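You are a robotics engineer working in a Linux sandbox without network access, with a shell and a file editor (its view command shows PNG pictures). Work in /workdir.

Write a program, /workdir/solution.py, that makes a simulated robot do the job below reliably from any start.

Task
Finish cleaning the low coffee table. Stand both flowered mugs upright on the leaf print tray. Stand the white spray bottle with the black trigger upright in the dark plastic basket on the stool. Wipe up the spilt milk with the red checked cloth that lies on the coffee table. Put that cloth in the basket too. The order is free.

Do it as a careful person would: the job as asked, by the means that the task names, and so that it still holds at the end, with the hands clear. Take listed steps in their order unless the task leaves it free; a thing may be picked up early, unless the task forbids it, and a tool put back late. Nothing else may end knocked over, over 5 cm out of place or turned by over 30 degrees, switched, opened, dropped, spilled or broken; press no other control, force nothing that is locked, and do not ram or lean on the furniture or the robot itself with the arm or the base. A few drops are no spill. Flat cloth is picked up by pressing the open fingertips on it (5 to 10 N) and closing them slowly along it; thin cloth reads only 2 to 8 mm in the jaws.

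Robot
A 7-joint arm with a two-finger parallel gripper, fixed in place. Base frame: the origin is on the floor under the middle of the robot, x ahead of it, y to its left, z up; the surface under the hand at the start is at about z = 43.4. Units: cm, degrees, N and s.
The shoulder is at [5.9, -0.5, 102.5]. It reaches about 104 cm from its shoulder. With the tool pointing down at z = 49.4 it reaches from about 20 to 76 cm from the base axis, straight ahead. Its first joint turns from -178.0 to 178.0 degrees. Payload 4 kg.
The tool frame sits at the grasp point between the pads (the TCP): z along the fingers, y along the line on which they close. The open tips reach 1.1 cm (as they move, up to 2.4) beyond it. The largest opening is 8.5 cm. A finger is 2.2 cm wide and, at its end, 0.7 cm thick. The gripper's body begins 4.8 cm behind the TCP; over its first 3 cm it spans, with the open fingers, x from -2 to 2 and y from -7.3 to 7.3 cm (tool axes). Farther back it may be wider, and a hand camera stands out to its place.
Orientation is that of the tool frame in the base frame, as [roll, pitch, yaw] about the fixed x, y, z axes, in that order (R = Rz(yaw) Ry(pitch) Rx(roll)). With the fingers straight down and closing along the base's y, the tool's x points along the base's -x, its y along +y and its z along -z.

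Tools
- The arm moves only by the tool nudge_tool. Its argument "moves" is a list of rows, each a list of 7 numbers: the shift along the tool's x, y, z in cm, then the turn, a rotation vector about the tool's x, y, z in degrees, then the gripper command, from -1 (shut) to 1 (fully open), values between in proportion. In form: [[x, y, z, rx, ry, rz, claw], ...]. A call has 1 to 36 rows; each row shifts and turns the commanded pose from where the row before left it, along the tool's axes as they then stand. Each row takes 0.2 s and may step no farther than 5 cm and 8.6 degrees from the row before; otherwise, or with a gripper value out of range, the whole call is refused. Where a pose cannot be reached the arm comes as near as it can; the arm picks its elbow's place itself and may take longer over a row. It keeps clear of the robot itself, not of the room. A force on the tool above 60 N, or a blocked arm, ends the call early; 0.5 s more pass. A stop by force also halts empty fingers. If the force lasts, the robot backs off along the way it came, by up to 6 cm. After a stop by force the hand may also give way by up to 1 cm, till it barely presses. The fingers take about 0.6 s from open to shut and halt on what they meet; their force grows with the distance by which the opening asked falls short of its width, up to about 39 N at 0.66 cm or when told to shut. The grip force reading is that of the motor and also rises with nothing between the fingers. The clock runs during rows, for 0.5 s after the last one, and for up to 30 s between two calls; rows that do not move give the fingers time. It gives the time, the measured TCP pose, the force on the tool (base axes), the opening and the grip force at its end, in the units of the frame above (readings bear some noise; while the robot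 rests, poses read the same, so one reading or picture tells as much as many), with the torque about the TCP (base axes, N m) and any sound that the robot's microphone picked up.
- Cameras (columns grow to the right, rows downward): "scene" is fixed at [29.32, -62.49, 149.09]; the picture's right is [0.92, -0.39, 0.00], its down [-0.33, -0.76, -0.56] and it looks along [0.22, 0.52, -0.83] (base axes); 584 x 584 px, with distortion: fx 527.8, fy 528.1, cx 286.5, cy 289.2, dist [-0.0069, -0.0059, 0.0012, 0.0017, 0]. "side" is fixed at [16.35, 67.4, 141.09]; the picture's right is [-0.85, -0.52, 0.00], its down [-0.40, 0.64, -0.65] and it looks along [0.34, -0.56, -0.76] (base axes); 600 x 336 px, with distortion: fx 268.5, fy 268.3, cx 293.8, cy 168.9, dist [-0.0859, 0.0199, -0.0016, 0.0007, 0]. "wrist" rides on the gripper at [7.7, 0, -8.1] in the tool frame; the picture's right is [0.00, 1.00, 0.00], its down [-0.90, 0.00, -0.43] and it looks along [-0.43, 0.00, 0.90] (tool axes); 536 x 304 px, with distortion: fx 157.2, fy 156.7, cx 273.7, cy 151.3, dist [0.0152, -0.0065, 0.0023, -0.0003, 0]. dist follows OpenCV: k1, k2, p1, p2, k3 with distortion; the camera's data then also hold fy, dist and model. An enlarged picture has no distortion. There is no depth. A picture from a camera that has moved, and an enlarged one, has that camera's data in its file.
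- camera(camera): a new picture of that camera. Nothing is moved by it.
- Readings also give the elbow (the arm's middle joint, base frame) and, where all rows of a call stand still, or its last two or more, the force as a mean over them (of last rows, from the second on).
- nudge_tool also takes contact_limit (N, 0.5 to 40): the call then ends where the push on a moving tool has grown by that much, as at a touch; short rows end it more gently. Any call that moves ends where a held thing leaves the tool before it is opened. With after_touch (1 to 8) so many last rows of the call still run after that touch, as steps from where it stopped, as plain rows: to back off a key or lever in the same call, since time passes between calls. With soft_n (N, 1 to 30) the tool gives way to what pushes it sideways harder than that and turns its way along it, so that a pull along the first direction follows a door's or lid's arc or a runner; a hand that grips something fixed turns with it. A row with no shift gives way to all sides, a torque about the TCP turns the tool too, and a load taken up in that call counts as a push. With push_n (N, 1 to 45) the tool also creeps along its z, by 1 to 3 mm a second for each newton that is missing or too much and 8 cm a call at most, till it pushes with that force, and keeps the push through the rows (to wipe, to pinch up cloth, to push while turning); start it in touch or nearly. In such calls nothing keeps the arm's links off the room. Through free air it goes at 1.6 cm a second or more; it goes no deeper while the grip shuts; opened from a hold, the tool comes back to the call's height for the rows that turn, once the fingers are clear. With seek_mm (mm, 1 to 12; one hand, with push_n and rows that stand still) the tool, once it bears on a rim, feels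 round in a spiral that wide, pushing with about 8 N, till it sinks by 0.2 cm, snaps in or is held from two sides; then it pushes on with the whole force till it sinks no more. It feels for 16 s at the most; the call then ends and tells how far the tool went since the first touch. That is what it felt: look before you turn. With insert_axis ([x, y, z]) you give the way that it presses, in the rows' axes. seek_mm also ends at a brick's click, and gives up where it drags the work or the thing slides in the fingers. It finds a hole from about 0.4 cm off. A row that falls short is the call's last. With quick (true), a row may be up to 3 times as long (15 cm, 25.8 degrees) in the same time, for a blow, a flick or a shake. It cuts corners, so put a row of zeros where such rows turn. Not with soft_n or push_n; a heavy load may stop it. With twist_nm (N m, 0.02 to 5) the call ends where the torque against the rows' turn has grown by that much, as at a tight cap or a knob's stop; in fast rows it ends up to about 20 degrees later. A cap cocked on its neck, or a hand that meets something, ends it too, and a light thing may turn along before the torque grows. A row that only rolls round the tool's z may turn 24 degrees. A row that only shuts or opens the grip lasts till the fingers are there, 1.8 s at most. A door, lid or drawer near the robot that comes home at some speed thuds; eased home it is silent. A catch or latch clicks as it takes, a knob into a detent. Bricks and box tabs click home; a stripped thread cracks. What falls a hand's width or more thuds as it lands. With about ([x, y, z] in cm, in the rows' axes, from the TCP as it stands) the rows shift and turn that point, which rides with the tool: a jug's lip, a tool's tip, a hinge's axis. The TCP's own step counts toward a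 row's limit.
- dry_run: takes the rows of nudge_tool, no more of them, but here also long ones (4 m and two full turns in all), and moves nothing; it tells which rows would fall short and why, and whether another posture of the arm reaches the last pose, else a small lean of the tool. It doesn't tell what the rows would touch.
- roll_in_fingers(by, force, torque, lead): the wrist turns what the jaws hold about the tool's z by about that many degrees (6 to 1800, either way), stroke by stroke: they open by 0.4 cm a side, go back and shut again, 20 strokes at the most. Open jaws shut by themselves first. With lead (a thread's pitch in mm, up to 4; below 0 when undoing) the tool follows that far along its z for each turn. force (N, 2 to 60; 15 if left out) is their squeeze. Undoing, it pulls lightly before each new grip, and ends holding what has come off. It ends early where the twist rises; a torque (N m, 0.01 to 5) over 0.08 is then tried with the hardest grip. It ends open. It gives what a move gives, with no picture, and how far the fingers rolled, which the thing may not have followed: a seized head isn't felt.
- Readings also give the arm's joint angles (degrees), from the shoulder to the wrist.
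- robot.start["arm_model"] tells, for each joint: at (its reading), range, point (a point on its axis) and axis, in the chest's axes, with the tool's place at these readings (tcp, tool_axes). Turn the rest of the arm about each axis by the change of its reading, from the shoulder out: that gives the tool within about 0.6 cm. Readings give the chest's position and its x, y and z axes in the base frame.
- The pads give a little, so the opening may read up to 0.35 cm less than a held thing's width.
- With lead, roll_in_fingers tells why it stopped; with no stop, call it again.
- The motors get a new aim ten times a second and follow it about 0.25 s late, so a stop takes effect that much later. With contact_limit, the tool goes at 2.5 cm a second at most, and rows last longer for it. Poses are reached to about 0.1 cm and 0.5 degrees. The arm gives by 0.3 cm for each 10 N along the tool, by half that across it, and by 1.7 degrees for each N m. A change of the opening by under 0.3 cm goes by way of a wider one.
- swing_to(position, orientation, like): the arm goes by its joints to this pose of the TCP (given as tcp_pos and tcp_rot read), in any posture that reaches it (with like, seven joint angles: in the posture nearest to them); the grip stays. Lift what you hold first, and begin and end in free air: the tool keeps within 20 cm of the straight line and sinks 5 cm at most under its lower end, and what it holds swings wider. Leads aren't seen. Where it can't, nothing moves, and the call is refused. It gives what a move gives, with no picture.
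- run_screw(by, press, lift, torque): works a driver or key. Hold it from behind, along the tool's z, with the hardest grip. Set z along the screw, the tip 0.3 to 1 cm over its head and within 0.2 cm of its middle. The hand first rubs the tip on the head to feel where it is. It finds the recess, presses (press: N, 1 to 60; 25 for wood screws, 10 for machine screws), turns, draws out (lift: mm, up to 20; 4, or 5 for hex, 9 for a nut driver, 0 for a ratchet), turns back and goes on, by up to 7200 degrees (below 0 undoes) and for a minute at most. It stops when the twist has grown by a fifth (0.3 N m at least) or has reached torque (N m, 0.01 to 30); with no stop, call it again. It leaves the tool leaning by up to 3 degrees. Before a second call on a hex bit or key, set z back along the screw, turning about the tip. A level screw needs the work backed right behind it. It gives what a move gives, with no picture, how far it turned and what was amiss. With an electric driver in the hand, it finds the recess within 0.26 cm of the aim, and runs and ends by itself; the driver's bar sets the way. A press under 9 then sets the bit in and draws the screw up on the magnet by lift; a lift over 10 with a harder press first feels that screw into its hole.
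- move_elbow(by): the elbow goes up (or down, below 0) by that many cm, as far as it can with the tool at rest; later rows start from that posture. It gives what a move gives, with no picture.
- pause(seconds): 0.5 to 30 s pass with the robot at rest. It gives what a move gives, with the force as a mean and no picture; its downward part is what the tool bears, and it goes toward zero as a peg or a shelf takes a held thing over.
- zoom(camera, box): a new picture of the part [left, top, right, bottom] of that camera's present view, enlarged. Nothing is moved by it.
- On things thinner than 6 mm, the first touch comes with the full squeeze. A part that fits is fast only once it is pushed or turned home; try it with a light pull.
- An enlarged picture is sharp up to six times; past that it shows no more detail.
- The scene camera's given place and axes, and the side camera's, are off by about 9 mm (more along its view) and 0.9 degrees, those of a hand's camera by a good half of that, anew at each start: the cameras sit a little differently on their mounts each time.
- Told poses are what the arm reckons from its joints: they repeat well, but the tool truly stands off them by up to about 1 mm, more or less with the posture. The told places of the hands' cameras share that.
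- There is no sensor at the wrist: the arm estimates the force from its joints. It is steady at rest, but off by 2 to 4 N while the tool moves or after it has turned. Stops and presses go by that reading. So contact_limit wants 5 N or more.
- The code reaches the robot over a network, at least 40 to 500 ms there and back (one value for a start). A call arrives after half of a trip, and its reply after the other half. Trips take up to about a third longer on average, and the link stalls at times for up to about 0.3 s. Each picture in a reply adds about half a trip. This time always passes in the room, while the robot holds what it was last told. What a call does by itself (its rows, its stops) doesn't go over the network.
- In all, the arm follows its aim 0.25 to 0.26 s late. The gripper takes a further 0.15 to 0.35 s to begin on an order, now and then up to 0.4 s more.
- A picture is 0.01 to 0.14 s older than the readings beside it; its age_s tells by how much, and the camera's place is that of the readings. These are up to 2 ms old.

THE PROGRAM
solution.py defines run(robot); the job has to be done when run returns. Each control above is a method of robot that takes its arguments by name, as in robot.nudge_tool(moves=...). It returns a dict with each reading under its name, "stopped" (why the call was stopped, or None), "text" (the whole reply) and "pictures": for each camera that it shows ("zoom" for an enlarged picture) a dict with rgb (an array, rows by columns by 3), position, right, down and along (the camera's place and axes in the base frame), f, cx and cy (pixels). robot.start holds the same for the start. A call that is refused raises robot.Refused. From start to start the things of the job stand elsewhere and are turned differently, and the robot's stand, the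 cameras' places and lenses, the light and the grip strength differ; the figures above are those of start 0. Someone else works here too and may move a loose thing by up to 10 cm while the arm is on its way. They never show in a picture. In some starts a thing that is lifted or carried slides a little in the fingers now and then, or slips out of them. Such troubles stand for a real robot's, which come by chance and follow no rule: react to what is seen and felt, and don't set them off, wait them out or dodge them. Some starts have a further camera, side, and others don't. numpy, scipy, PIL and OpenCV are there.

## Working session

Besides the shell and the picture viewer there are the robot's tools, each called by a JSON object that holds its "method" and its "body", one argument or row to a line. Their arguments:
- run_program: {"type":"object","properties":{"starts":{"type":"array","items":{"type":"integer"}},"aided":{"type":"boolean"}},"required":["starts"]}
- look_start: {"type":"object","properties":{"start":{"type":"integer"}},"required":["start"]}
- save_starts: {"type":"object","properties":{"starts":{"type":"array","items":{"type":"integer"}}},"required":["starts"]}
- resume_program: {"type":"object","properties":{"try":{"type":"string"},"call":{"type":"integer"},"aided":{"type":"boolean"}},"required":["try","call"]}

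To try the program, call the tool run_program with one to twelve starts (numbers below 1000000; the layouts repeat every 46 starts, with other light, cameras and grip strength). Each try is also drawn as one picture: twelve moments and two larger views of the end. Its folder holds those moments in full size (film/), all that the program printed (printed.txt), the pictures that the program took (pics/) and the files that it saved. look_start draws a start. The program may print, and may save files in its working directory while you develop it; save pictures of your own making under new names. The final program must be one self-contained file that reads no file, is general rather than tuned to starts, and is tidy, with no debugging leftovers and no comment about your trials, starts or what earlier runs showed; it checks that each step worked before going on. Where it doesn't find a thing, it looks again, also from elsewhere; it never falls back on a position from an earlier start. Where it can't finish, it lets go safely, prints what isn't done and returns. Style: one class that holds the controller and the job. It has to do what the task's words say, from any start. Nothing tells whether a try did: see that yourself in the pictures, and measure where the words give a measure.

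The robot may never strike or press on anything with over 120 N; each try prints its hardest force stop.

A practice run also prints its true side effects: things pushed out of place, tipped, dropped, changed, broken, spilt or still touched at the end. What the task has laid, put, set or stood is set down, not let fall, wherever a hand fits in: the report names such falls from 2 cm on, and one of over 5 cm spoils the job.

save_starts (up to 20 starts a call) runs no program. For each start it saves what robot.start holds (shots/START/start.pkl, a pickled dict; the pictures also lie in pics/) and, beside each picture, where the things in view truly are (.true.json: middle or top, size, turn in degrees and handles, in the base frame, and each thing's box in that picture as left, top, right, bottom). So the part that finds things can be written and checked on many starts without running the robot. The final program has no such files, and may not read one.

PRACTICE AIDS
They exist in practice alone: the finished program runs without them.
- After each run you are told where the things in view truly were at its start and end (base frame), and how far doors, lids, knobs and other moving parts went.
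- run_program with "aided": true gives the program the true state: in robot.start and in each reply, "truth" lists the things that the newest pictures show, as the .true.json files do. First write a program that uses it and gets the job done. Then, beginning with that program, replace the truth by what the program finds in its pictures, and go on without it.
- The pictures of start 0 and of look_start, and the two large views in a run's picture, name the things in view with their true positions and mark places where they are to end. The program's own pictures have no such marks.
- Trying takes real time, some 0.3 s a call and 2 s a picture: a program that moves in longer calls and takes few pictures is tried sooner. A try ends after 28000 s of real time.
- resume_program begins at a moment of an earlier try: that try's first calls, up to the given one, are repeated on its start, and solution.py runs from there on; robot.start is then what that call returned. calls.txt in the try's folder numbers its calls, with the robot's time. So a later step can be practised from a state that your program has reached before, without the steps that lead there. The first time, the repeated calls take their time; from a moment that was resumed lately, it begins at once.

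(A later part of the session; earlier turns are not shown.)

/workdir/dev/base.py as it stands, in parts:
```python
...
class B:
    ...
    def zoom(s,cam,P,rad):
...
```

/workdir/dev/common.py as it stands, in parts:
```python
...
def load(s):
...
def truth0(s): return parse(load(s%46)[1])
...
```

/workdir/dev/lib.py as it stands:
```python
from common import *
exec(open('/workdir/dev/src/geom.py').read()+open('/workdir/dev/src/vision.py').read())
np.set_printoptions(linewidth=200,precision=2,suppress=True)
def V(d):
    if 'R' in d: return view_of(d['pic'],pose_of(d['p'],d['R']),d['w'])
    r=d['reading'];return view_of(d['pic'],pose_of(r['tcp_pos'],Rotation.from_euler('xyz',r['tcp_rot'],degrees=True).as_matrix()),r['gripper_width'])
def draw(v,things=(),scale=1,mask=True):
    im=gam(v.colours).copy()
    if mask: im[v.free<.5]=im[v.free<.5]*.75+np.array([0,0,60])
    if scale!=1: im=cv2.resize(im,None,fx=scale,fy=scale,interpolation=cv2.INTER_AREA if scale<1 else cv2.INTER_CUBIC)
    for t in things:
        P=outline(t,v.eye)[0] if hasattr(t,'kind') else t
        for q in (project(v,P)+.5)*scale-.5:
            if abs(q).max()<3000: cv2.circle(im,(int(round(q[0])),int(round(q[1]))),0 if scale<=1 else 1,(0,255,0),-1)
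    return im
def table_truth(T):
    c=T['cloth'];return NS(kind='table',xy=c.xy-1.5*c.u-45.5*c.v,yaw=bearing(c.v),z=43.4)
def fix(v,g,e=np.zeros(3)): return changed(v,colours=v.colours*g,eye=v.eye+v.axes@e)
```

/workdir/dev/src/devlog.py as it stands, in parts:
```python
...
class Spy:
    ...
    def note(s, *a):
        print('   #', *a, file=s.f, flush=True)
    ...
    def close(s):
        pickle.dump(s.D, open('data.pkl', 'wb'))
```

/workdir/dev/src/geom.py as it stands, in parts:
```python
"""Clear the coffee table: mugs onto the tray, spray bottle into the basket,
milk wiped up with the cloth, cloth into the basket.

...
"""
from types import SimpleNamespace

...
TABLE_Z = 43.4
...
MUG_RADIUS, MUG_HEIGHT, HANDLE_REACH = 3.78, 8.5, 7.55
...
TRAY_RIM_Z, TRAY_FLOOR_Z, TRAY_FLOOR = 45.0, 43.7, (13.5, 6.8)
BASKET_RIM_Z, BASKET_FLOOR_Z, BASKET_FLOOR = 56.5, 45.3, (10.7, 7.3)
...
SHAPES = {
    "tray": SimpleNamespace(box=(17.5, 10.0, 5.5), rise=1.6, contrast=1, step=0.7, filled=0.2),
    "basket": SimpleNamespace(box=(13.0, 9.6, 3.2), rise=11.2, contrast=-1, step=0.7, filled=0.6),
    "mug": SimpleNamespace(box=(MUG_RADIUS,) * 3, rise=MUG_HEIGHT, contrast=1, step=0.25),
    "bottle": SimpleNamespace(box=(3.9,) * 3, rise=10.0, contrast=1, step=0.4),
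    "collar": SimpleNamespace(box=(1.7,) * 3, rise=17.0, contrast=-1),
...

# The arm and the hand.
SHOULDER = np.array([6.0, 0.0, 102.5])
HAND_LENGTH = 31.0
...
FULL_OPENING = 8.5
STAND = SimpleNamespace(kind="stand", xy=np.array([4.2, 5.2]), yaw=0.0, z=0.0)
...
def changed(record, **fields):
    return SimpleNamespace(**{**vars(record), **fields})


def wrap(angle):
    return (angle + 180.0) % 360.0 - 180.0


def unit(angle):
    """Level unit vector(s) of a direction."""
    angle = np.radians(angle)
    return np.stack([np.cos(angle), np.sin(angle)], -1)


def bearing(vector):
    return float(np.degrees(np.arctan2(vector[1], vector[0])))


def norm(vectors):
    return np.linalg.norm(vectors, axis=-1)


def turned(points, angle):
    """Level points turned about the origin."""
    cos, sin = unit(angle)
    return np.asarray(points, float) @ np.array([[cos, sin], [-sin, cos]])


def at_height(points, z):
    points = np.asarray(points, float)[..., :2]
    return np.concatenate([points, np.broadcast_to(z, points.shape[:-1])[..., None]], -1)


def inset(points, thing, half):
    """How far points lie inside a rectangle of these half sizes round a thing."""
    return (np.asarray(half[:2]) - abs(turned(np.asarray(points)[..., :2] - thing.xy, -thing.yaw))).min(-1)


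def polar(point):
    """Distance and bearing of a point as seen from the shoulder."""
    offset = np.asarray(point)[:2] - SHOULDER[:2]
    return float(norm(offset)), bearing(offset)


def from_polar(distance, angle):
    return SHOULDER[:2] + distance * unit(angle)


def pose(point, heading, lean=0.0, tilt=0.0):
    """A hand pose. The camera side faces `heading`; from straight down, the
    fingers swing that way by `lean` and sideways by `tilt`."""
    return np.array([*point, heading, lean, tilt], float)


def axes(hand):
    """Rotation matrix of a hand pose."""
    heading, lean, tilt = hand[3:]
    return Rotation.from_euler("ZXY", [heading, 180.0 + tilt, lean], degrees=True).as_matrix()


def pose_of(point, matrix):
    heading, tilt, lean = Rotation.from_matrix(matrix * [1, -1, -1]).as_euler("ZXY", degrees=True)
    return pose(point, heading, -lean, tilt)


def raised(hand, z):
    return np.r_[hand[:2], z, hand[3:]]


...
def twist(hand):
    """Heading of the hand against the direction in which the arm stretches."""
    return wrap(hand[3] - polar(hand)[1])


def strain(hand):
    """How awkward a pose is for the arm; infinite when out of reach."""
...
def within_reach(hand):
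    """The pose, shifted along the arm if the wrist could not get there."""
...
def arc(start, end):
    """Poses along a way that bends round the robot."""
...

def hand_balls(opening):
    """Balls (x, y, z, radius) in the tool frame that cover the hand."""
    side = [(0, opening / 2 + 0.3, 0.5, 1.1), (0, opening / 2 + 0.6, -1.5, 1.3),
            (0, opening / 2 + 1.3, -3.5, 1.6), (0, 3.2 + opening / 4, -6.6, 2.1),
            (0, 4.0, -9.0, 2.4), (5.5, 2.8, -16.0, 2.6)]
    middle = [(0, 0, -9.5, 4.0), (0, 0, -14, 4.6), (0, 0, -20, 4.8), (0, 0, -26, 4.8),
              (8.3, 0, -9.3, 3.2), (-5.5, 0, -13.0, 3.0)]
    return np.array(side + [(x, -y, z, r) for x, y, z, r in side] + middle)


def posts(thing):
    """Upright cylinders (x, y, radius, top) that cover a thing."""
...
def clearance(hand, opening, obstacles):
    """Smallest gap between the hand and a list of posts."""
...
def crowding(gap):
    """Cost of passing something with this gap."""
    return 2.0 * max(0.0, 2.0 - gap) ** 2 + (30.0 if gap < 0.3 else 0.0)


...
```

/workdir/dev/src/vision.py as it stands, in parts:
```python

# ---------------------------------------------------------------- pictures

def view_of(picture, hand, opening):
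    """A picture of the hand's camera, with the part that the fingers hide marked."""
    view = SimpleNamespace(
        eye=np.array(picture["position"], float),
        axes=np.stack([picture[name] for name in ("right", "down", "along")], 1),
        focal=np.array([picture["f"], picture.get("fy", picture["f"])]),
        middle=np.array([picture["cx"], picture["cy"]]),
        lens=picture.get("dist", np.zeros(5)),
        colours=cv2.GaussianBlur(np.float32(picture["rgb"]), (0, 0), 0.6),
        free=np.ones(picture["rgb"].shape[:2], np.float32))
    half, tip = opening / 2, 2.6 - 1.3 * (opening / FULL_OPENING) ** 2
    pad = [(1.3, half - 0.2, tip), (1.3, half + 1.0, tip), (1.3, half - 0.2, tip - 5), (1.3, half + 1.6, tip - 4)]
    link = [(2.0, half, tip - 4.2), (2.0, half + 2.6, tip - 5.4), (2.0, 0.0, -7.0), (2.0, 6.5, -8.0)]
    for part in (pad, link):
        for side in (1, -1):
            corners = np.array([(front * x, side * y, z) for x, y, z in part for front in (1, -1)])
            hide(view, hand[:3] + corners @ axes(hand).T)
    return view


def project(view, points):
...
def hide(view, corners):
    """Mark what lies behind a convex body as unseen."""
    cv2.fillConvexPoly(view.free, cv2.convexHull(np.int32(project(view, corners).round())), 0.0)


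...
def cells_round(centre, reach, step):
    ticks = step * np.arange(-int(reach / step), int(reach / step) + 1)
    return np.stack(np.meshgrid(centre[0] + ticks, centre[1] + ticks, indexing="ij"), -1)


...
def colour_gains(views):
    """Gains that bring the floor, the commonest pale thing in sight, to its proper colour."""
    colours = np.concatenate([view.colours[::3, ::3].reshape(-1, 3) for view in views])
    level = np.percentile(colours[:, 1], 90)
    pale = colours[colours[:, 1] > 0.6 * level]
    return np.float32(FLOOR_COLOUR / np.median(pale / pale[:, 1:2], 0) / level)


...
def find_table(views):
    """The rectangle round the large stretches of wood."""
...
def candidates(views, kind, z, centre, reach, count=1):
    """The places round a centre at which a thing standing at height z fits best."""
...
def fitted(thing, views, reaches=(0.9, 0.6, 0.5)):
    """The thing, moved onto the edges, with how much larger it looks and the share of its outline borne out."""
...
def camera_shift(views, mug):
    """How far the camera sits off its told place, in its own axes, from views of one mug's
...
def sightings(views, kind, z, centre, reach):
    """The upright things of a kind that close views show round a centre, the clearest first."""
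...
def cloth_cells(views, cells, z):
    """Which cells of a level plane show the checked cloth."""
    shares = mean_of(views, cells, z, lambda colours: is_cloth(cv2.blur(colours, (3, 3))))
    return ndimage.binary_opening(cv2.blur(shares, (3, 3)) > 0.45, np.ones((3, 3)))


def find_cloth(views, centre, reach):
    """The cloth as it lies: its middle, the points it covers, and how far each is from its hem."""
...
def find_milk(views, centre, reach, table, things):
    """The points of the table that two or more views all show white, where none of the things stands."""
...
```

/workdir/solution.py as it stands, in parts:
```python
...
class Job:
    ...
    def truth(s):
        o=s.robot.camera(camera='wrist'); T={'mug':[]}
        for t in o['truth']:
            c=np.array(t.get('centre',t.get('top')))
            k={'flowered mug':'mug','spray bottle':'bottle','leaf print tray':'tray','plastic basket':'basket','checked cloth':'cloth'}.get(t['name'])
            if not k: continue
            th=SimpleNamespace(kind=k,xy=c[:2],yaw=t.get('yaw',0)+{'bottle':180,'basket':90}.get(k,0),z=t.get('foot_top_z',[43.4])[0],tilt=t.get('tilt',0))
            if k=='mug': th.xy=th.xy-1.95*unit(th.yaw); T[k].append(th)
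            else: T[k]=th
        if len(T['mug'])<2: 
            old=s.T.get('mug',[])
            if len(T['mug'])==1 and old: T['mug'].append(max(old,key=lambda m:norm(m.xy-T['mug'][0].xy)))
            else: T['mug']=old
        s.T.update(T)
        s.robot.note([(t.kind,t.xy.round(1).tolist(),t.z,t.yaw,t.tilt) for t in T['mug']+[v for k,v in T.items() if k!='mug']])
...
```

```bash
cd /workdir/dev; cat > src/job.py <<'E'


# ---------------------------------------------------------------- the robot at work

class TableCleaner:
    """Moves the arm, looks through the hand's camera and does the job.

    A step that doesn't work raises RuntimeError; `attempt` then frees the hand and tries again.
    """

    def __init__(self, robot):
        self.robot = robot
        self.reading = robot.start
        self.aim = self.measured()
        self.opening = FULL_OPENING
        self.gains, self.camera_shift = np.ones(3, np.float32), np.zeros(3)
        view = self.look()
        self.camera = changed(view, eye=(view.eye - self.aim[:3]) @ axes(self.aim), axes=axes(self.aim).T @ view.axes)
        self.table = self.tray = self.basket = self.bottle = self.cloth = self.spill = None
        self.mugs = []
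        self.load = None

    # -- moving

    def measured(self):
        matrix = Rotation.from_euler("xyz", self.reading["tcp_rot"], degrees=True).as_matrix()
        return pose_of(self.reading["tcp_pos"], matrix)

    def rows(self, way):
        """The rows that lead from each pose to the next."""
        claw = 2 * self.opening / FULL_OPENING - 1
        return [[*map(float, (end[:3] - start[:3]) @ axes(start)),
                 *map(float, Rotation.from_matrix(axes(start).T @ axes(end)).as_rotvec(degrees=True)), float(claw)]
                for start, end in zip(way, way[1:])]

    def send(self, rows, **options):
        """Run rows until they end or are stopped."""
        for first in range(0, len(rows), 36):
            self.reading = self.robot.nudge_tool(moves=rows[first:first + 36], **options)
            if self.load and ("left the tool" in self.reading["text"] or self.reading["gripper_width"] < self.load.least):
                self.aim, kind = self.measured(), self.load.thing.kind
                self.load.thing.xy, self.load = self.aim[:2].copy(), None
                raise RuntimeError(f"the {kind} slipped out of the fingers")
            if self.reading["stopped"]:
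                break

    def follow(self, way, speed, **options):
        """Move through poses at a speed in cm/s; tell whether the hand got to the last."""
        way = timed([self.aim, *way], speed)
        self.send(self.rows(way), **options)
        miss = self.measured() - way[-1]
        arrived = not self.reading["stopped"] and norm(miss[:3]) < 0.6 and norm(wrap(miss[3:])) < 2.5
        self.aim = way[-1] if arrived and "push_n" not in options else self.measured()
        return arrived

    def go(self, way, speed=12.0):
        if not self.follow(way, speed):
            raise RuntimeError("the hand was held up on its way")

    def can_follow(self, way):
        way = timed([self.aim, *way], 25.0)
        way = way[np.unique(np.linspace(0, len(way) - 1, 36).round().astype(int))]
        return "row" not in str(self.robot.dry_run(moves=self.rows(way)).get("would fall short"))

    def standing(self):
        """The known things that stand in the hand's way."""
        things = [*self.mugs, self.bottle, self.tray, self.basket]
        return [thing for thing in things if thing and not (self.load and thing is self.load.thing)]

    def obstacles(self, but=None):
        return np.array([post for thing in [STAND, *self.standing()] if thing is not but for post in posts(thing)])

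    def way_to(self, goal):
        """The way to a pose, with the hand and its load over all that stands near."""
        track = np.array(arc(self.aim, goal))[:, :2]
        tops = [top for thing in self.standing() for x, y, radius, top in posts(thing)
                if norm(track - (x, y)).min() < radius + 16]
        z = max([TRAY_RIM_Z, *tops]) + 2.5 + (self.load.hang if self.load else 3.0)
        return [*arc(*(within_reach(raised(end, max(z, end[2]))) for end in (self.aim, goal))), goal]

    def travel(self, goal):
        *over, goal = self.way_to(goal)
        if over[-1][2] < goal[2] + 1:
            self.go([*over, goal], 15.0 if self.load else 24.0)
        else:
            self.go(over, 15.0 if self.load else 24.0)
            self.go([goal])

    def best_of(self, options, way):
        """Of (cost, pose) pairs, the cheapest pose whose way the arm can follow."""
        tried = []
        for cost, hand in sorted(options, key=lambda option: option[0]):
            if cost == np.inf or len(tried) == 12:
                break
            if all(norm(wrap(hand - other)) > 12 for other in tried):
                if self.can_follow(way(hand)):
                    return hand
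                tried.append(hand)
        raise RuntimeError("the arm can't get there")

    def grip(self, opening, steps=1, **options):
        """Bring the fingers to an opening; gives the width at which they halt."""
        rows = []
        for self.opening in [*np.linspace(self.opening, opening, steps + 1)[1:], opening, opening]:
            rows += self.rows([self.aim, self.aim])
        self.send([[0.0] * 6 + row[6:] for row in rows], **options)
        return self.reading["gripper_width"]

    def touch_down(self, z):
        """Lower the hand till it or its load bears on something, which is expected at height z."""
        hand = self.aim
        for _ in range(4):
            before = self.aim[2]
            if self.follow([raised(hand, z - 0.8)], 1.3, contact_limit=6):
                break
            if self.aim[2] < z + 0.3 or before - self.aim[2] < 0.3:
                break

    def swing_out(self):
        """Take up the posture with the elbow up and the camera on the far side of the hand."""
        angle = polar(self.aim)[1]
        hand = pose([*from_polar(55, angle), 92], angle, 15)
        self.reading = self.robot.swing_to(
            position=hand[:3].tolist(), like=[angle, 29, 0, 94, 0, 42, 0],
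            orientation=Rotation.from_matrix(axes(hand)).as_euler("xyz", degrees=True).tolist())
        self.aim = hand

    # -- looking

    def look(self, centre=None, radius=None):
        """A view from the hand, enlarged round a point if one is given."""
        hand, box = self.measured(), None
        if centre is not None:
            ring = at_height(centre[:2] + radius * unit(np.arange(0, 360, 30)), centre[2])
            pixels = project(self.camera, (ring - hand[:3]) @ axes(hand)).clip(0, self.camera.free.shape[::-1])
            if 40 < np.ptp(pixels, axis=0).min() < 240:
                box = [*map(int, pixels.min(0)), *map(int, pixels.max(0))]
        reply = self.robot.zoom(camera="wrist", box=box) if box else self.robot.camera(camera="wrist")
        view = view_of(reply["pictures"]["zoom" if box else "wrist"], hand, self.reading["gripper_width"])
        view.colours *= self.gains
        view.eye += view.axes @ self.camera_shift
        if centre is not None and self.load and self.load.thing.kind != "cloth":
            foot = hand[2] - self.load.rise
            _, _, radius, top = posts(changed(self.load.thing, z=foot))[0]
            ring = hand[:2] + (radius + 0.4) * unit(np.arange(0, 360, 20))
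            hide(view, np.vstack([at_height(ring, foot), at_height(ring, top)]))
        return view

    def hover(self, point, z, turn=0.0):
        """Bring the camera over a point at height z, with the hand twisted by about `turn`."""
        distance, angle = polar(point)
        options = []
        for heading in angle + np.arange(-100, 101, 20):
            for lean in range(0, 41, 8):
                for out in (0, 3, 6, 10, 15, -3, -6, -10, -15, -22, -30):
                    hand = pose([*from_polar(distance + out, angle), z], heading, lean)
                    hand[:3] -= axes(hand) @ self.camera.eye
                    cost = strain(hand) + abs(out) + 0.15 * abs(lean - 12) + 0.05 * abs(heading - angle - turn)
                    options.append((cost + 3 * max(0.0, 9 + inset(hand, STAND, SHAPES["stand"].box)), hand))
        self.travel(self.best_of(options, self.way_to))

    def sweep(self, distance=55.0, turn=0.0):
        """Views of everything within reach, from stops along an arc."""
        views = []
        for angle in np.linspace(-81, 81, 7) * (1 if self.aim[1] < 0 else -1):
            self.travel(pose([*from_polar(distance, angle), 92], angle + turn, 15))
            views.append(self.look())
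        return views

    def guesses(self, views, kind):
        """Where views of the whole place suggest things of a kind, the likeliest first."""
        if kind == "basket":
            found = candidates(views, kind, BASKET_FLOOR_Z, np.array([30.0, 0.0]), 90, 6)
            return [thing for thing in found if polar(thing.xy)[0] > 30 and thing.score > 0.25]
        found = candidates(views, kind, TABLE_Z, self.table.xy, 65, 6)
        return [thing for thing in found if inset(thing.xy, self.table, self.table.half) > 0 and thing.score > 0.25]

    def recognise(self, thing, view, reach=14.0):
        """Bring what is known of a thing up to date from a view; tell whether the view shows it."""
        if thing.kind in ("mug", "bottle"):
            thing.z = self.ground(thing.xy)
        found = sightings([view], thing.kind, thing.z, thing.xy, reach)
        if thing.kind == "mug":
            others = [other for other in self.standing() if other.kind == "mug" and other is not thing]
            found = [mug for mug in found if all(norm(mug.xy - other.xy) > 4 for other in others)]
            found.sort(key=lambda mug: norm(mug.xy - thing.xy))
        if found:
            vars(thing).update(vars(found[0]))
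        return bool(found)

    def inspect(self, thing, aside=(0.0, 0.0)):
        """Look at a thing from straight above; tell whether it is there."""
        shape = SHAPES[thing.kind]
        for _ in range(3):
            over = thing.xy + aside
            self.hover(over, 82.0 if thing.kind == "mug" else 90.0)
            if not self.recognise(thing, self.look(at_height(thing.xy, thing.z + shape.rise), shape.box[0] + 10)):
                return False
            if norm(thing.xy - over) < 4:
                break
            aside = (0.0, 0.0)
        return True

    def locate(self, thing):
        """Find a thing again: where it was, from the sides, and at last anywhere."""
        if any(self.inspect(thing, aside) for aside in ((0, 0), (0, 9), (0, -9))):
            return
        for guess in self.guesses(self.sweep(), thing.kind)[:3]:
            thing.xy = guess.xy
            if self.inspect(thing):
                return
        raise RuntimeError(f"no upright {thing.kind} is in sight")

    def calibrate(self, mug):
        """Measure where the camera sits by looking at a mug with the hand turned three ways."""
        views = []
        for turn in (-80, 0, 80):
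            distance, angle = polar(mug.xy)
            hand = pose([*from_polar(np.clip(distance, 42, 68), angle), 82], angle + turn, 10)
            hand[:3] -= axes(hand) @ self.camera.eye
            self.travel(hand)
            views.append(self.look(at_height(mug.xy, mug.z + MUG_HEIGHT), 10))
        shift = camera_shift(views, mug)
        if shift is not None:
            self.camera_shift += shift
        return shift is not None

    def survey(self):
        """Find the table and all the things, looking again from elsewhere while one is missing."""
        self.swing_out()
        for distance, turn in ((55, 0), (62, 45), (46, -45)):
            views = self.sweep(distance, turn)
            gains = colour_gains(views)
            self.gains, views = self.gains * gains, [changed(view, colours=view.colours * gains) for view in views]
            self.table = self.table or find_table(views)
            if not self.table:
                continue
            mugs = self.guesses(views, "mug")
            if not self.camera_shift.any():
                any(self.calibrate(mug) for mug in 2 * sorted(mugs[:2], key=lambda mug: abs(polar(mug.xy)[0] - 55)))
            for mug in mugs:
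                if len(self.mugs) < 2 and self.inspect(mug):
                    self.mugs.append(mug)
            for kind in ("tray", "bottle", "basket"):
                if not getattr(self, kind):
                    setattr(self, kind, next(filter(self.inspect, self.guesses(views, kind)[:3]), None))
            self.cloth = self.cloth or find_cloth(views, self.table.xy, 65)
            milk = find_milk(views, self.table.xy, 65, self.table, self.standing())
            if milk.area > 5 and self.tray and self.bottle:
                self.spill = max(milk.points, key=lambda point: (norm(milk.points - point) < 4).sum())
            if len(self.standing()) == 5 and self.cloth and self.spill is not None:
                break

    def locate_cloth(self):
        """Find the cloth on the table again: where it was, else anywhere."""
        self.hover(self.cloth.xy, 90.0)
        found = find_cloth([self.look(at_height(self.cloth.xy, TABLE_Z), 27)], self.cloth.xy, 30)
        found = found or find_cloth(self.sweep(), self.table.xy, 80)
        if not found:
            raise RuntimeError("the cloth isn't in sight")
        vars(self.cloth).update(vars(found))

    def milk_left(self):
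        """The milk that lies round the place of the spill, seen from two sides."""
        views = []
        distance, angle = polar(self.spill)
        for side in (-1, 1):
            options = []
            for turn in range(20, 121, 10):
                for lean in (20, 28, 36):
                    hand = pose([*(self.spill - 19 * unit(angle + side * turn)), 76], angle + side * turn, lean)
                    hand[2] = max(step[2] for step in self.way_to(hand)[-2:])
                    options.append((strain(hand) + 0.02 * abs(turn - 40) + 0.05 * abs(lean - 28)
                                    + 3 * max(0.0, 9 + inset(hand, STAND, SHAPES["stand"].box)), hand))
            self.travel(self.best_of(options, self.way_to))
            views.append(self.look(at_height(self.spill, TABLE_Z), 15))
        return find_milk(views, self.spill, 15, self.table, self.standing())

    # -- judging

    def ground(self, point):
        """Height of what a thing at this point stands on."""
        for holder, z in ((self.basket, BASKET_FLOOR_Z), (self.tray, TRAY_FLOOR_Z)):
            if holder and inset(point, holder, SHAPES[holder.kind].box) > 0:
                return z
        return TABLE_Z

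    def home(self, thing):
        return self.tray if thing.kind == "mug" else self.basket

    def is_home(self, thing):
        return inset(thing.xy, self.home(thing), TRAY_FLOOR if thing.kind == "mug" else BASKET_FLOOR) > 3.4

    def touches_cloth(self, thing):
        parts = posts(thing)[:1] if thing.kind == "bottle" else posts(thing)
        return any(norm(self.cloth.points - (x, y)).min() < radius + 0.8 for x, y, radius, _ in parts)

    # -- mugs and bottle

    def places(self, thing, grasp, trail=None):
        """(cost, pose) pairs for setting a thing down at home. `trail` is the side of it, counted
        from its own direction, on which the cloth hangs from it."""
        home, mug = self.home(thing), thing.kind == "mug"
        obstacles, options = self.obstacles(but=thing), []
        for side in (home.yaw, home.yaw + 180):
            point = at_height(home.xy + (6.3 if mug else 5.2) * unit(side), self.ground(home.xy) + GRIPS[thing.kind].rise)
            if mug and any(norm(other.xy - point[:2]) < 9 for other in self.mugs if other is not thing):
                continue
            for heading in polar(point)[1] + np.arange(-120, 121, 10):
                hand = pose(point, heading, grasp[4])
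                cost = strain(hand) + strain(raised(hand, hand[2] + 13 if trail is None else TRAIL_Z))
                if cost < np.inf:
                    facing = thing.yaw + heading - grasp[3] - side
                    if trail is None:
                        cost += 6 * max(0.0, -unit(facing)[0])
                    else:
                        cost += 20 * (1 + unit(facing + trail)[0])
                    options.append((cost + crowding(clearance(hand, GRIPS[thing.kind].opening, obstacles)), hand))
        return options

    def grasps(self, thing, trail=None):
        """(cost, pose) pairs for taking a mug round its wall or the bottle by its head."""
        grip, obstacles, options = GRIPS[thing.kind], self.obstacles(but=thing), []
        for lean in grip.leans:
            found = []
            for turn, tilt in itertools.product(grip.turns, grip.tilts):
                hand = pose(at_height(thing.xy, thing.z + grip.rise), thing.yaw - turn, lean, tilt)
                cost = strain(hand) + 0.08 * lean + 0.5 * abs(tilt) + 2 * unit(turn)[1] ** 2
                if cost < np.inf:
                    gap = min(clearance(raised(hand, hand[2] + up), grip.opening, obstacles) for up in (0, 4))
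                    found.append((cost + crowding(gap), hand))
            for cost, hand in sorted(found, key=lambda option: option[0])[:4]:
                options.append((cost + min([np.inf, *(place[0] for place in self.places(thing, hand, trail))]), hand))
        return options

    def pick_up(self, thing, trail=None):
        """Take hold of a thing; gives up, with False, if it has been moved meanwhile."""
        grip = GRIPS[thing.kind]
        self.opening = grip.opening
        grasp = self.best_of(self.grasps(thing, trail), lambda hand: [*self.way_to(raised(hand, hand[2] + 7)), hand])
        self.travel(raised(grasp, grasp[2] + 7))
        seen = fitted(thing, [self.look(at_height(thing.xy, thing.z + SHAPES[thing.kind].rise), 7)])
        if seen.support < 0.4 or norm(seen.xy - thing.xy) > 0.7:
            return False
        if thing.kind == "mug":
            grasp[:2] = (seen.xy + thing.xy) / 2
        self.go([raised(grasp, grasp[2] + 4.8)])
        if not any(self.follow([grasp], 2.5, contact_limit=12) for _ in range(2)):
            raise RuntimeError(f"the fingers met something on their way round the {thing.kind}")
        self.grip(grip.width - 0.4, 5)
        if abs(self.grip(0.0) - grip.width) > 0.7:
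            raise RuntimeError(f"the {thing.kind} isn't between the fingers")
        self.load = SimpleNamespace(thing=thing, grasp=grasp, rise=grip.rise, hang=grip.rise, least=grip.width / 2)
        return True

    def set_down(self, trail=None):
        """Carry the load home and stand it there."""
        thing, grasp = self.load.thing, self.load.grasp
        home = self.home(thing)
        z = home.z + SHAPES[home.kind].rise + self.load.hang + (12 if thing.kind == "mug" else 4)
        if trail is not None:
            z = TRAIL_Z
        self.go([raised(grasp, grasp[2] + 3)], 6.0)
        for _ in range(4):
            place = self.best_of(self.places(thing, grasp, trail), lambda hand: [*self.way_to(raised(hand, z)), hand])
            if trail is not None:
                self.go([within_reach(raised(self.aim, z))])
            self.travel(raised(place, z))
            before = changed(home)
            if not self.recognise(home, self.look(at_height(home.xy, home.z + SHAPES[home.kind].rise), 22)):
                raise RuntimeError(f"the {home.kind} isn't in sight")
            if norm(home.xy - before.xy) < 0.8 and abs(wrap(2 * (home.yaw - before.yaw))) < 12:
                break
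        if trail is not None:
            inward = np.r_[(home.xy - place[:2]) / norm(home.xy - place[:2]), 0, 0, 0, 0]
            self.go([raised(place + across * inward, place[2] + up)
                     for across, up in ((5, z - place[2]), (5, 28), (9, 18), (8, 11), (0, 7))], 8.0)
        self.go([raised(place, place[2] + 3.5)], 8.0)
        self.touch_down(place[2])
        self.release()

    def release(self):
        """Open the fingers and take the hand up and away."""
        opening, self.load = GRIPS[self.load.thing.kind].opening, None
        self.opening = max(self.reading["gripper_width"] - 0.7, 0.0)
        self.grip(opening, 4)
        self.go([within_reach(raised(self.aim, self.aim[2] + 8))], 8.0)

    def put_away(self, thing, trail=None):
        """Stand a mug on the tray or the bottle in the basket, and see that it stands there."""
        for _ in range(4):
            self.opening = FULL_OPENING
            self.locate(thing)
            if self.is_home(thing):
                return
            if self.pick_up(thing, trail):
                self.set_down(trail)
        raise RuntimeError(f"the {thing.kind} doesn't stay where it is put")

    # -- cloth and milk

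    def upright_hand(self, points, z, opening):
        """(cost, pose) pairs for a hand that is to work at all these points, posed at the first."""
        obstacles, options = self.obstacles(), []
        for turn, lean in itertools.product(range(-120, 121, 10), range(0, 45, 5)):
            hands = [pose([*point, z], polar(points[0])[1] + turn, lean) for point in points]
            cost = max(map(strain, hands)) + 0.15 * lean
            if cost < np.inf:
                options.append((cost + crowding(min(clearance(hand, opening, obstacles) for hand in hands)), hands[0]))
        return options

    def pinch_cloth(self, choose):
        """Pinch up the cloth at the point that `choose` gives."""
        for _ in range(3):
            self.opening = FULL_OPENING
            self.locate_cloth()
            inner = self.cloth.points[self.cloth.depth > min(4.5, 0.7 * self.cloth.depth.max())]
            point = inner[norm(inner - choose()).argmin()]
            grasp = self.best_of(self.upright_hand([point], TABLE_Z + 1.5, 7.0),
                                 lambda hand: [*self.way_to(raised(hand, 58)), hand])
            self.opening = 7.0
            self.travel(raised(grasp, 58))
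            if cloth_cells([self.look()], cells_round(point, 3.0, 0.3), TABLE_Z + 0.3).mean() > 0.5:
                break
        self.go([raised(grasp, TABLE_Z + 4.5)], 10.0)
        self.touch_down(grasp[2])
        width = self.grip(0.0, 14, push_n=8)
        self.aim = self.measured()
        if width < 0.08:
            raise RuntimeError("the fingers didn't catch the cloth")
        hang = norm(self.cloth.points - point).max() + 1
        self.load = SimpleNamespace(thing=self.cloth, grasp=self.aim, rise=2.3, hang=max(hang, 19.0), least=0.03)

    def wipe(self, milk):
        """Rub the cloth over the milk in a spiral, out and back in."""
        centre, radius = cv2.minEnclosingCircle(np.float32(milk.points))
        radius = np.clip(radius, 3.0, 9.0)
        angles = np.arange(0, 360 * (radius / 1.7 + 2.5), 15.0)
        spread = np.minimum(1.7 * angles, 3.4 * (angles[-1] - angles)).clip(0, 360 * radius) / 360
        track = turned(centre + spread[:, None] * unit(angles) - self.table.xy, -self.table.yaw)
        track = self.table.xy + turned(track.clip(3.5 - self.table.half, self.table.half - 3.5), self.table.yaw)
        hand = self.best_of(self.upright_hand(track[::7], TABLE_Z + 2.5, 0.5), self.way_to)
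        if self.load.hang < 10:
            self.go(arc(raised(self.aim, 52), raised(hand, 52)), 6.0)
        else:
            self.travel(raised(hand, TABLE_Z + self.load.hang + 2))
        self.go([raised(hand, hand[2] + 3.5)], 10.0)
        self.touch_down(hand[2])
        self.follow([np.r_[point, self.aim[2], hand[3:]] for point in track], 7.0, push_n=6)
        if self.reading["stopped"]:
            raise RuntimeError("the cloth was held up on the table")

    def wipe_up(self, anchor=None):
        """Wipe till no milk is left. A cloth that may hang on `anchor` is taken by its far side,
        kept low and laid down again."""
        for _ in range(4):
            milk = self.milk_left()
            if milk.area < 0.6:
                return
            if not self.load:
                self.pinch_cloth(lambda: self.spill if anchor else self.cloth.xy)
            if anchor:
                self.load.hang = 5.0
            self.wipe(milk)
            if anchor:
                back = np.r_[self.spill + 13 * unit(bearing(anchor.xy - self.spill)), 49.0, self.aim[3:]]
                self.go([raised(self.aim, 55), raised(back, 55), back], 6.0)
                self.release()
        raise RuntimeError("milk is still on the table")

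    def stow_cloth(self):
        """Lay the cloth in the free half of the basket."""
        if not self.load:
            self.pinch_cloth(lambda: self.cloth.xy)
        basket = self.basket
        side = -np.sign((self.bottle.xy - basket.xy) @ unit(basket.yaw))
        point = basket.xy + 4.8 * side * unit(basket.yaw)
        options = [(cost + 5 * abs(unit(hand[3] - basket.yaw)[0]), hand)
                   for cost, hand in self.upright_hand([point], BASKET_FLOOR_Z + 7, 3.0)]
        z = BASKET_RIM_Z + self.load.hang + 3
        place = self.best_of(options, lambda hand: [*self.way_to(within_reach(raised(hand, z))), hand])
        self.travel(within_reach(raised(place, z)))
        self.go([raised(place, z - 5), raised(place, place[2] + 5)], 8.0)
        self.follow([place], 2.5, contact_limit=10)
        self.release()

    # -- the job

    def let_go(self):
        """Free the hand: put back what it holds, and take it up."""
        self.aim = self.measured()
        if self.load:
            grasp = self.load.grasp
            self.follow(self.way_to(raised(grasp, grasp[2] + 3.5)), 12.0)
            self.touch_down(self.ground(self.aim) + self.load.rise)
            self.release()
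        else:
            self.grip(min(max(self.opening, self.reading["gripper_width"] + 2), FULL_OPENING), 3)
            self.follow([within_reach(raised(self.aim, max(self.aim[2], 74)))], 10.0)

    def attempt(self, name, step, *arguments):
        for _ in range(4):
            try:
                step(*arguments)
                return True
            except (RuntimeError, self.robot.Refused) as trouble:
                print(f"{name}: {trouble}")
                self.let_go()
        print(f"Not done: {name}")
        return False

    def work(self):
        self.survey()
        self.locate_cloth()
        tied = self.touches_cloth(self.bottle)
        trail = bearing(min(self.cloth.points, key=lambda p: norm(p - (self.bottle.xy + 5 * unit(bearing(self.cloth.xy - self.bottle.xy))))) - self.bottle.xy) - self.bottle.yaw
        if not tied:
            self.attempt("bottle into the basket", self.put_away, self.bottle)
        for mug in sorted(self.mugs, key=self.touches_cloth):
            self.attempt("mug onto the tray", self.put_away, mug)
        self.attempt("milk wiped up", self.wipe_up, self.bottle if tied else None)
        if tied:
            self.attempt("bottle into the basket", self.put_away, self.bottle, trail)
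        else:
            self.attempt("cloth into the basket", self.stow_cloth)
        self.opening = FULL_OPENING
        self.inspect(self.basket)


def run(robot):
    TableCleaner(robot).work()
E
python3 - <<'E'
p='/workdir/dev/src/geom.py';s=open(p).read()
s=s.replace('from types import','import itertools\nfrom types import')
s=s.replace('''
# The arm and the hand.''','''
# Grasps. rise: height over the thing's foot; width: what the fingers then read; opening: how wide
# they come and go; turns of the thing against the hand's heading, leans and tilts that serve.
GRIPS = {
    "mug": SimpleNamespace(rise=5.7, width=7.3, opening=8.5, leans=range(0, 46, 5), tilts=[0],
                           turns=[-50, -30, -15, 0, 15, 30, 50, 130, 150, 165, 180, 195, 210, 230]),
    "bottle": SimpleNamespace(rise=20.4, width=2.0, opening=5.0, leans=range(0, 71, 10),
                              tilts=range(-18, 19, 2), turns=[0, 180]),
    "cloth": SimpleNamespace(opening=3.0),
}
TRAIL_Z = 106.0

# The arm and the hand.''')
s=s.replace('''def hand_balls(opening):''','''def timed(way, speed):
    """A way as poses 0.2 s apart; a fast one starts and ends softly."""
    way = np.array(way)
    way[:, 3] = np.unwrap(way[:, 3], period=360)
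    legs = np.diff(way, axis=0)
    run = np.r_[0, np.cumsum(np.maximum(norm(legs[:, :3]) / speed, norm(legs[:, 3:]) / 36) / 0.2 + 1e-9)]
    steps = np.convolve(np.ones(int(np.ceil(run[-1]))), np.ones(1 if speed < 5 else 3))
    marks = np.r_[0, np.cumsum(steps)] / steps.sum() * run[-1]
    return np.stack([np.interp(marks, run, column) for column in way.T], -1)


def hand_balls(opening):''')
open(p,'w').write(s)
E
cat > src/devrun.py <<'E'

class Dev(TableCleaner):
    """adds logging of the truth and outside pictures; behaviour is the same"""
    def __init__(s, robot):
        s.cams = robot.start.get('pictures', {}); s.T = {}
        super().__init__(robot)
    def peek(s, P, rad, cam='scene'):
        if cam not in s.cams: return
        c=s.cams[cam];d=np.array(P)-c['position'];z=d@c['along']
        u=np.array([c['f']*(d@c['right'])/z+c['cx'],c['f']*(d@c['down'])/z+c['cy']]);r=rad*c['f']/z;H,W=c['rgb'].shape[:2]
        try: s.robot.zoom(camera=cam,box=[int(max(0,u[0]-r)),int(max(0,u[1]-r)),int(min(W,u[0]+r)),int(min(H,u[1]+r))])
        except s.robot.Refused: pass
    def truth(s):
        out=[]
        for t in (s.robot.D[-1]['truth'] or []):
            k={'flowered mug':'mug','spray bottle':'bottle','leaf print tray':'tray','plastic basket':'basket','checked cloth':'cloth'}.get(t['name'])
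            if not k: continue
            th=SimpleNamespace(kind=k,xy=np.array(t.get('centre',t.get('top')))[:2],yaw=t.get('yaw',0)+{'bottle':180,'basket':90}.get(k,0),z=t.get('foot_top_z',[43.4])[0],tilt=t.get('tilt',0))
            if k=='mug': th.xy=th.xy-1.95*unit(th.yaw)
            out.append(th)
        return out
    def look(s,*a):
        v=super().look(*a)
        T=s.truth()
        if T: s.robot.note('truth',' '.join('%s(%.1f %.1f %.1f y%d t%d)'%(t.kind[:3],*t.xy,t.z,t.yaw,t.tilt) for t in T))
        return v
    def recognise(s,thing,view,*a):
        b=thing.xy.copy();ok=super().recognise(thing,view,*a)
        T=[t for t in s.truth() if t.kind==thing.kind];e=''
        if T:
            t=min(T,key=lambda t:norm(t.xy-thing.xy));k=1 if thing.kind in('mug','bottle') else 2
            e='ERR %.2f %.0f'%(norm(t.xy-thing.xy),wrap(k*(thing.yaw-t.yaw))/k)
        s.robot.note('SEE',thing.kind,ok,thing.xy.round(1),round(thing.yaw),'moved %.1f'%norm(thing.xy-b),'score %.2f sup %.2f g %.2f'%(thing.score,getattr(thing,'support',0),getattr(thing,'growth',0)),'held' if s.load else '',e)
        s.robot.D[-1].update(gains=s.gains,shift=s.camera_shift.copy(),thing=changed(thing),prior=b)
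        return ok
    def best_of(s,options,way):
        h=super().best_of(options,way);c=[c for c,x in options if x is h][0]
        s.robot.note('best',round(c,1),'of',round(min(c for c,x in options),1),h.round(1));return h
    def calibrate(s,m):
        ok=super().calibrate(m);s.robot.note('CAL',ok,s.camera_shift.round(2),s.gains.round(2));return ok
    def milk_left(s):
        m=super().milk_left();s.robot.note('MILK',round(m.area,2));s.robot.D[-1].update(gains=s.gains,shift=s.camera_shift.copy(),spill=s.spill,table=s.table,things=[changed(t) for t in s.standing()]);return m
    def touch_down(s,z):
        r=super().touch_down(z);s.robot.note('TOUCH',s.load.thing.kind if s.load else '',round(s.aim[2]-z,2));return r
    def release(s,*a):
        if s.load.thing.kind!='mug': s.peek(s.aim[:3]-[0,0,8],20)
        super().release(*a)
def run(robot):
    spy=Spy(robot)
    try: Dev(spy).work()
    finally: spy.close()
E
cat > build.sh <<'E'
#!/bin/sh
# build.sh final | dev | expN
cd /workdir/dev/src
case $1 in
final) cat geom.py vision.py job.py > ../../solution.py;;
dev) cat geom.py vision.py job.py devlog.py devrun.py > ../../solution.py;;
*) cat geom.py vision.py job.py devlog.py devrun.py $1.py > ../../solution.py;;
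esac
python3 -m py_compile ../../solution.py && wc -l ../../solution.py; rm -rf ../../__pycache__
E
chmod +x build.sh; ./build.sh dev
cat > t1.py <<'E'
from lib import *
exec(open('src/job.py').read())
import time
for s in range(36):
    T=truth0(s);J=TableCleaner.__new__(TableCleaner);J.mugs=T['mug'];J.bottle=T['bottle'];J.tray=T['tray'];J.basket=T['basket'];J.basket.z=45.3;J.tray.z=43.4;J.load=None
    o='%2d'%s;t0=time.time()
    tied=norm(J.bottle.xy-T['cloth'].xy)<18
    if tied: J.bottle.xy=J.bottle.xy+14*T['cloth'].u
    for th in ([*J.mugs,J.bottle] if tied else [J.bottle,*J.mugs]):
        tr=90 if tied and th.kind=='bottle' else None
        G=J.grasps(th,tr)
        if not G: o+=' NONE';continue
        c,h=min(G,key=lambda x:x[0])
        if c==np.inf: o+=' INF';continue
        c2,p=min(J.places(th,h,tr),key=lambda x:x[0])
        o+=' | %s r%2.0f c%4.1f tw%4.0f l%2.0f t%3.0f -> r%2.0f c%4.1f tw%4.0f'%(th.kind[:3],polar(h)[0],c-c2,twist(h),h[4],h[5],polar(p)[0],c2,twist(p))
        th.xy=p[:2];th.yaw+=p[3]-h[3]
    print(o,'%.1f'%(time.time()-t0))
E
python3 t1.py
```

```text
1165 ../../solution.py
 0 | bot r71 c 2.2 tw -89 l 0 t  0 -> r66 c 0.0 tw   0 | mug r60 c 0.4 tw   7 l 5 t  0 -> r69 c 0.1 tw   0 | mug r55 c 3.4 tw -65 l25 t  0 -> r79 c 0.1 tw   0 0.7
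 1 | bot r28 c 0.6 tw  45 l 0 t  0 -> r62 c 0.0 tw   0 | mug r64 c 0.9 tw  60 l 0 t  0 -> r31 c 0.0 tw   0 | mug r71 c 1.3 tw -10 l10 t  0 -> r39 c 0.2 tw  20 1.1
 2 | bot r71 c 2.2 tw  84 l 0 t  0 -> r69 c 0.0 tw   0 | mug r65 c 2.1 tw -42 l20 t  0 -> r75 c 0.0 tw   0 | mug r52 c 3.8 tw -66 l35 t  0 -> r84 c 0.8 tw   0 0.6
 3 | bot r68 c 1.5 tw -86 l 0 t  0 -> r66 c 0.0 tw   0 | mug r52 c 1.1 tw -26 l10 t  0 -> r73 c 0.3 tw   0 | mug r45 c 2.8 tw   1 l35 t  0 -> r82 c 0.1 tw   0 0.7
 4 | bot r30 c 7.1 tw  74 l40 t  0 -> r69 c 0.0 tw   0 | mug r72 c 1.4 tw  23 l15 t  0 -> r49 c 0.0 tw   0 | mug r68 c 1.2 tw  36 l 5 t  0 -> r59 c 0.4 tw  30 1.1
 5 | mug r77 c 3.3 tw -23 l25 t  0 -> r42 c 0.0 tw   0 | mug r53 c 1.0 tw  64 l 0 t  0 -> r49 c 0.0 tw   0 | bot r48 c 1.1 tw  73 l 0 t  0 -> r61 c 0.9 tw  40 0.9
 6 | bot r66 c 1.6 tw -90 l 0 t  0 -> r61 c 0.0 tw   0 | mug r73 c 1.3 tw  -3 l15 t  0 -> r67 c 0.5 tw  30 | mug r56 c 3.2 tw -78 l25 t  0 -> r77 c 3.2 tw  30 0.8
 7 | bot r68 c 1.6 tw -88 l 0 t  0 -> r66 c 0.0 tw   0 | mug r66 c 0.9 tw -25 l10 t  0 -> r71 c 0.0 tw   0 | mug r47 c 3.3 tw  66 l30 t  0 -> r81 c 4.8 tw -20 0.7
 8 | bot r78 c 7.9 tw  77 l10 t-10 -> r76 c 0.5 tw   0 | mug r62 c 2.6 tw -71 l20 t  0 -> r76 c 0.0 tw   0 | mug r52 c 2.9 tw -22 l35 t  0 -> r84 c 0.8 tw  10 0.6
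 9 | bot r76 c 6.2 tw -82 l 0 t  8 -> r65 c 0.0 tw   0 | mug r61 c 2.0 tw  61 l15 t  0 -> r73 c 0.0 tw -10 | mug r44 c 1.6 tw -11 l20 t  0 -> r76 c 0.0 tw  10 0.7
10 | bot r71 c 2.2 tw  88 l 0 t  0 -> r69 c 0.0 tw   0 | mug r66 c 2.0 tw  -7 l25 t  0 -> r78 c 0.0 tw   0 | mug r46 c 3.4 tw  48 l30 t  0 -> r83 c 1.3 tw   0 0.7
11 | bot r34 c 1.4 tw  82 l 0 t  0 -> r59 c 0.0 tw   0 | mug r80 c 3.6 tw  17 l25 t  0 -> r40 c 0.1 tw -10 | mug r75 c 2.0 tw -26 l20 t  0 -> r52 c 1.7 tw  60 0.9
12 | bot r80 c10.6 tw -94 l 0 t 16 -> r66 c 0.0 tw   0 | mug r80 c 3.9 tw  29 l40 t  0 -> r84 c 0.0 tw   0 | mug r47 c 2.1 tw  -4 l25 t  0 -> r79 c 0.4 tw -10 0.3
13 | mug r71 c 2.4 tw  34 l10 t  0 -> r68 c 0.0 tw   0 | mug r48 c 3.0 tw -49 l30 t  0 -> r80 c 0.0 tw   0 | bot r56 c 1.6 tw  90 l 0 t  0 -> r62 c 2.3 tw -60 0.8
14 | bot r70 c 1.9 tw -86 l 0 t  0 -> r57 c 0.0 tw   0 | mug r71 c 1.4 tw  23 l10 t  0 -> r63 c 0.0 tw   0 | mug r53 c 0.5 tw -41 l 0 t  0 -> r58 c 0.0 tw   0 1.1
15 | bot r34 c 1.5 tw  87 l 0 t  0 -> r69 c 0.0 tw   0 | mug r75 c 1.6 tw  -8 l20 t  0 -> r56 c 0.0 tw   0 | mug r78 c 4.2 tw  35 l30 t  0 -> r50 c 0.4 tw -30 0.9
16 | bot r71 c 2.2 tw -89 l 0 t  0 -> r65 c 0.0 tw   0 | mug r66 c 1.4 tw  28 l15 t  0 -> r75 c 0.3 tw -10 | mug r49 c 2.0 tw  -1 l25 t  0 -> r78 c 0.1 tw  10 0.7
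17 | bot r29 c 1.7 tw  88 l 0 t  0 -> r60 c 0.0 tw   0 | mug r80 c 2.9 tw  13 l30 t  0 -> r54 c 0.0 tw   0 | mug r67 c 0.4 tw -17 l 0 t  0 -> r45 c 0.0 tw   0 1.0
18 | bot r76 c 6.4 tw  87 l 0 t -8 -> r71 c 0.7 tw  10 | mug r72 c 2.9 tw  42 l25 t  0 -> r78 c 0.0 tw   0 | mug r58 c 3.0 tw  15 l35 t  0 -> r83 c 0.9 tw  10 0.5
19 | bot r35 c 1.1 tw  74 l 0 t  0 -> r64 c 0.0 tw   0 | mug r71 c 0.8 tw   0 l10 t  0 -> r56 c 0.0 tw   0 | mug r63 c 0.7 tw -29 l 0 t  0 -> r43 c 1.0 tw  50 1.4
20 | bot r71 c 2.3 tw -91 l 0 t  0 -> r63 c 0.0 tw   0 | mug r77 c 1.8 tw  -1 l20 t  0 -> r73 c 0.0 tw   0 | mug r43 c 2.1 tw  18 l25 t  0 -> r78 c 0.0 tw  10 0.7
21 | bot r68 c 2.4 tw -89 l10 t  0 -> r71 c 0.0 tw   0 | mug r68 c 1.9 tw  53 l15 t  0 -> r74 c 0.2 tw -10 | mug r55 c 2.9 tw -43 l30 t  0 -> r81 c 0.1 tw   0 0.7
22 | mug r75 c 2.7 tw -29 l25 t  0 -> r78 c 0.0 tw  10 | mug r58 c 3.0 tw -19 l35 t  0 -> r84 c 1.0 tw   0 | bot r64 c 3.4 tw  95 l20 t  0 -> r72 c 1.0 tw -30 0.5
23 | mug r66 c 1.6 tw   4 l20 t  0 -> r77 c 0.1 tw   0 | mug r50 c 4.4 tw  75 l40 t  0 -> r84 c 3.8 tw -20 | bot r57 c 2.2 tw  84 l10 t  0 -> r66 c 0.0 tw   0 0.7
24 | bot r79 c 9.4 tw  86 l 0 t-14 -> r66 c 0.2 tw  20 | mug r67 c 3.4 tw -79 l25 t  0 -> r80 c 0.4 tw   0 | mug r53 c 3.3 tw   5 l40 t  0 -> r84 c 1.0 tw -20 0.5
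25 | bot r76 c 7.2 tw -84 l10 t  8 -> r75 c 0.2 tw   0 | mug r53 c 3.0 tw  64 l25 t  0 -> r78 c 0.1 tw -10 | mug r53 c 2.9 tw -21 l35 t  0 -> r84 c 1.0 tw   0 0.4
26 | mug r69 c 2.2 tw  53 l20 t  0 -> r75 c 0.2 tw -20 | mug r44 c 2.6 tw  22 l30 t  0 -> r80 c 0.5 tw -20 | bot r47 c 0.8 tw  64 l 0 t  0 -> r42 c 2.0 tw -70 0.9
27 | bot r76 c 6.6 tw -93 l 0 t  8 -> r65 c 0.0 tw   0 | mug r81 c 4.3 tw  19 l35 t  0 -> r80 c 0.0 tw   0 | mug r46 c 1.8 tw -33 l20 t  0 -> r76 c 0.2 tw  10 0.4
28 | bot r67 c 1.3 tw -81 l 0 t  0 -> r64 c 0.0 tw   0 | mug r51 c 0.9 tw -23 l10 t  0 -> r71 c 0.0 tw   0 | mug r50 c 3.4 tw  70 l30 t  0 -> r77 c 1.2 tw -40 0.8
29 | bot r34 c 1.5 tw  86 l 0 t  0 -> r70 c 0.5 tw -10 | mug r72 c 2.6 tw  34 l15 t  0 -> r45 c 0.0 tw   0 | mug r69 c 0.7 tw  -5 l 5 t  0 -> r56 c 1.0 tw -50 1.0
30 | bot r66 c 2.2 tw -84 l10 t  0 -> r72 c 0.0 tw   0 | mug r62 c 1.0 tw  65 l 0 t  0 -> r67 c 0.2 tw   0 | mug r48 c 2.6 tw -66 l15 t  0 -> r74 c 0.0 tw   0 0.8
31 | mug r74 c 3.0 tw -31 l15 t  0 -> r37 c 0.0 tw   0 | mug r59 c 0.5 tw   2 l 0 t  0 -> r49 c 1.4 tw  50 | bot r56 c 2.4 tw  63 l20 t  0 -> r69 c 1.1 tw  40 0.8
32 | mug r77 c 1.8 tw   2 l20 t  0 -> r76 c 0.0 tw   0 | mug r52 c 4.2 tw  67 l40 t  0 -> r86 c 5.0 tw   0 | bot r59 c 1.5 tw  85 l 0 t  0 -> r61 c 1.7 tw -60 0.6
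33 | bot r71 c 2.4 tw -94 l 0 t  0 -> r63 c 0.0 tw   0 | mug r68 c 1.9 tw  39 l20 t  0 -> r75 c 0.2 tw -20 | mug r45 c 2.5 tw  23 l30 t  0 -> r79 c 0.5 tw -20 0.6
34 | bot r30 c 2.1 tw  66 l10 t  0 -> r73 c 0.0 tw   0 | mug r68 c 1.0 tw  26 l 0 t  0 -> r28 c 0.1 tw   0 | mug r71 c 1.4 tw  17 l10 t  0 -> r40 c 1.0 tw -50 1.0
35 | bot r71 c 2.2 tw -90 l 0 t  0 -> r66 c 0.0 tw   0 | mug r67 c 0.6 tw  17 l 5 t  0 -> r70 c 0.2 tw   0 | mug r50 c 4.1 tw  29 l35 t  0 -> r81 c 0.4 tw  20 0.7
```

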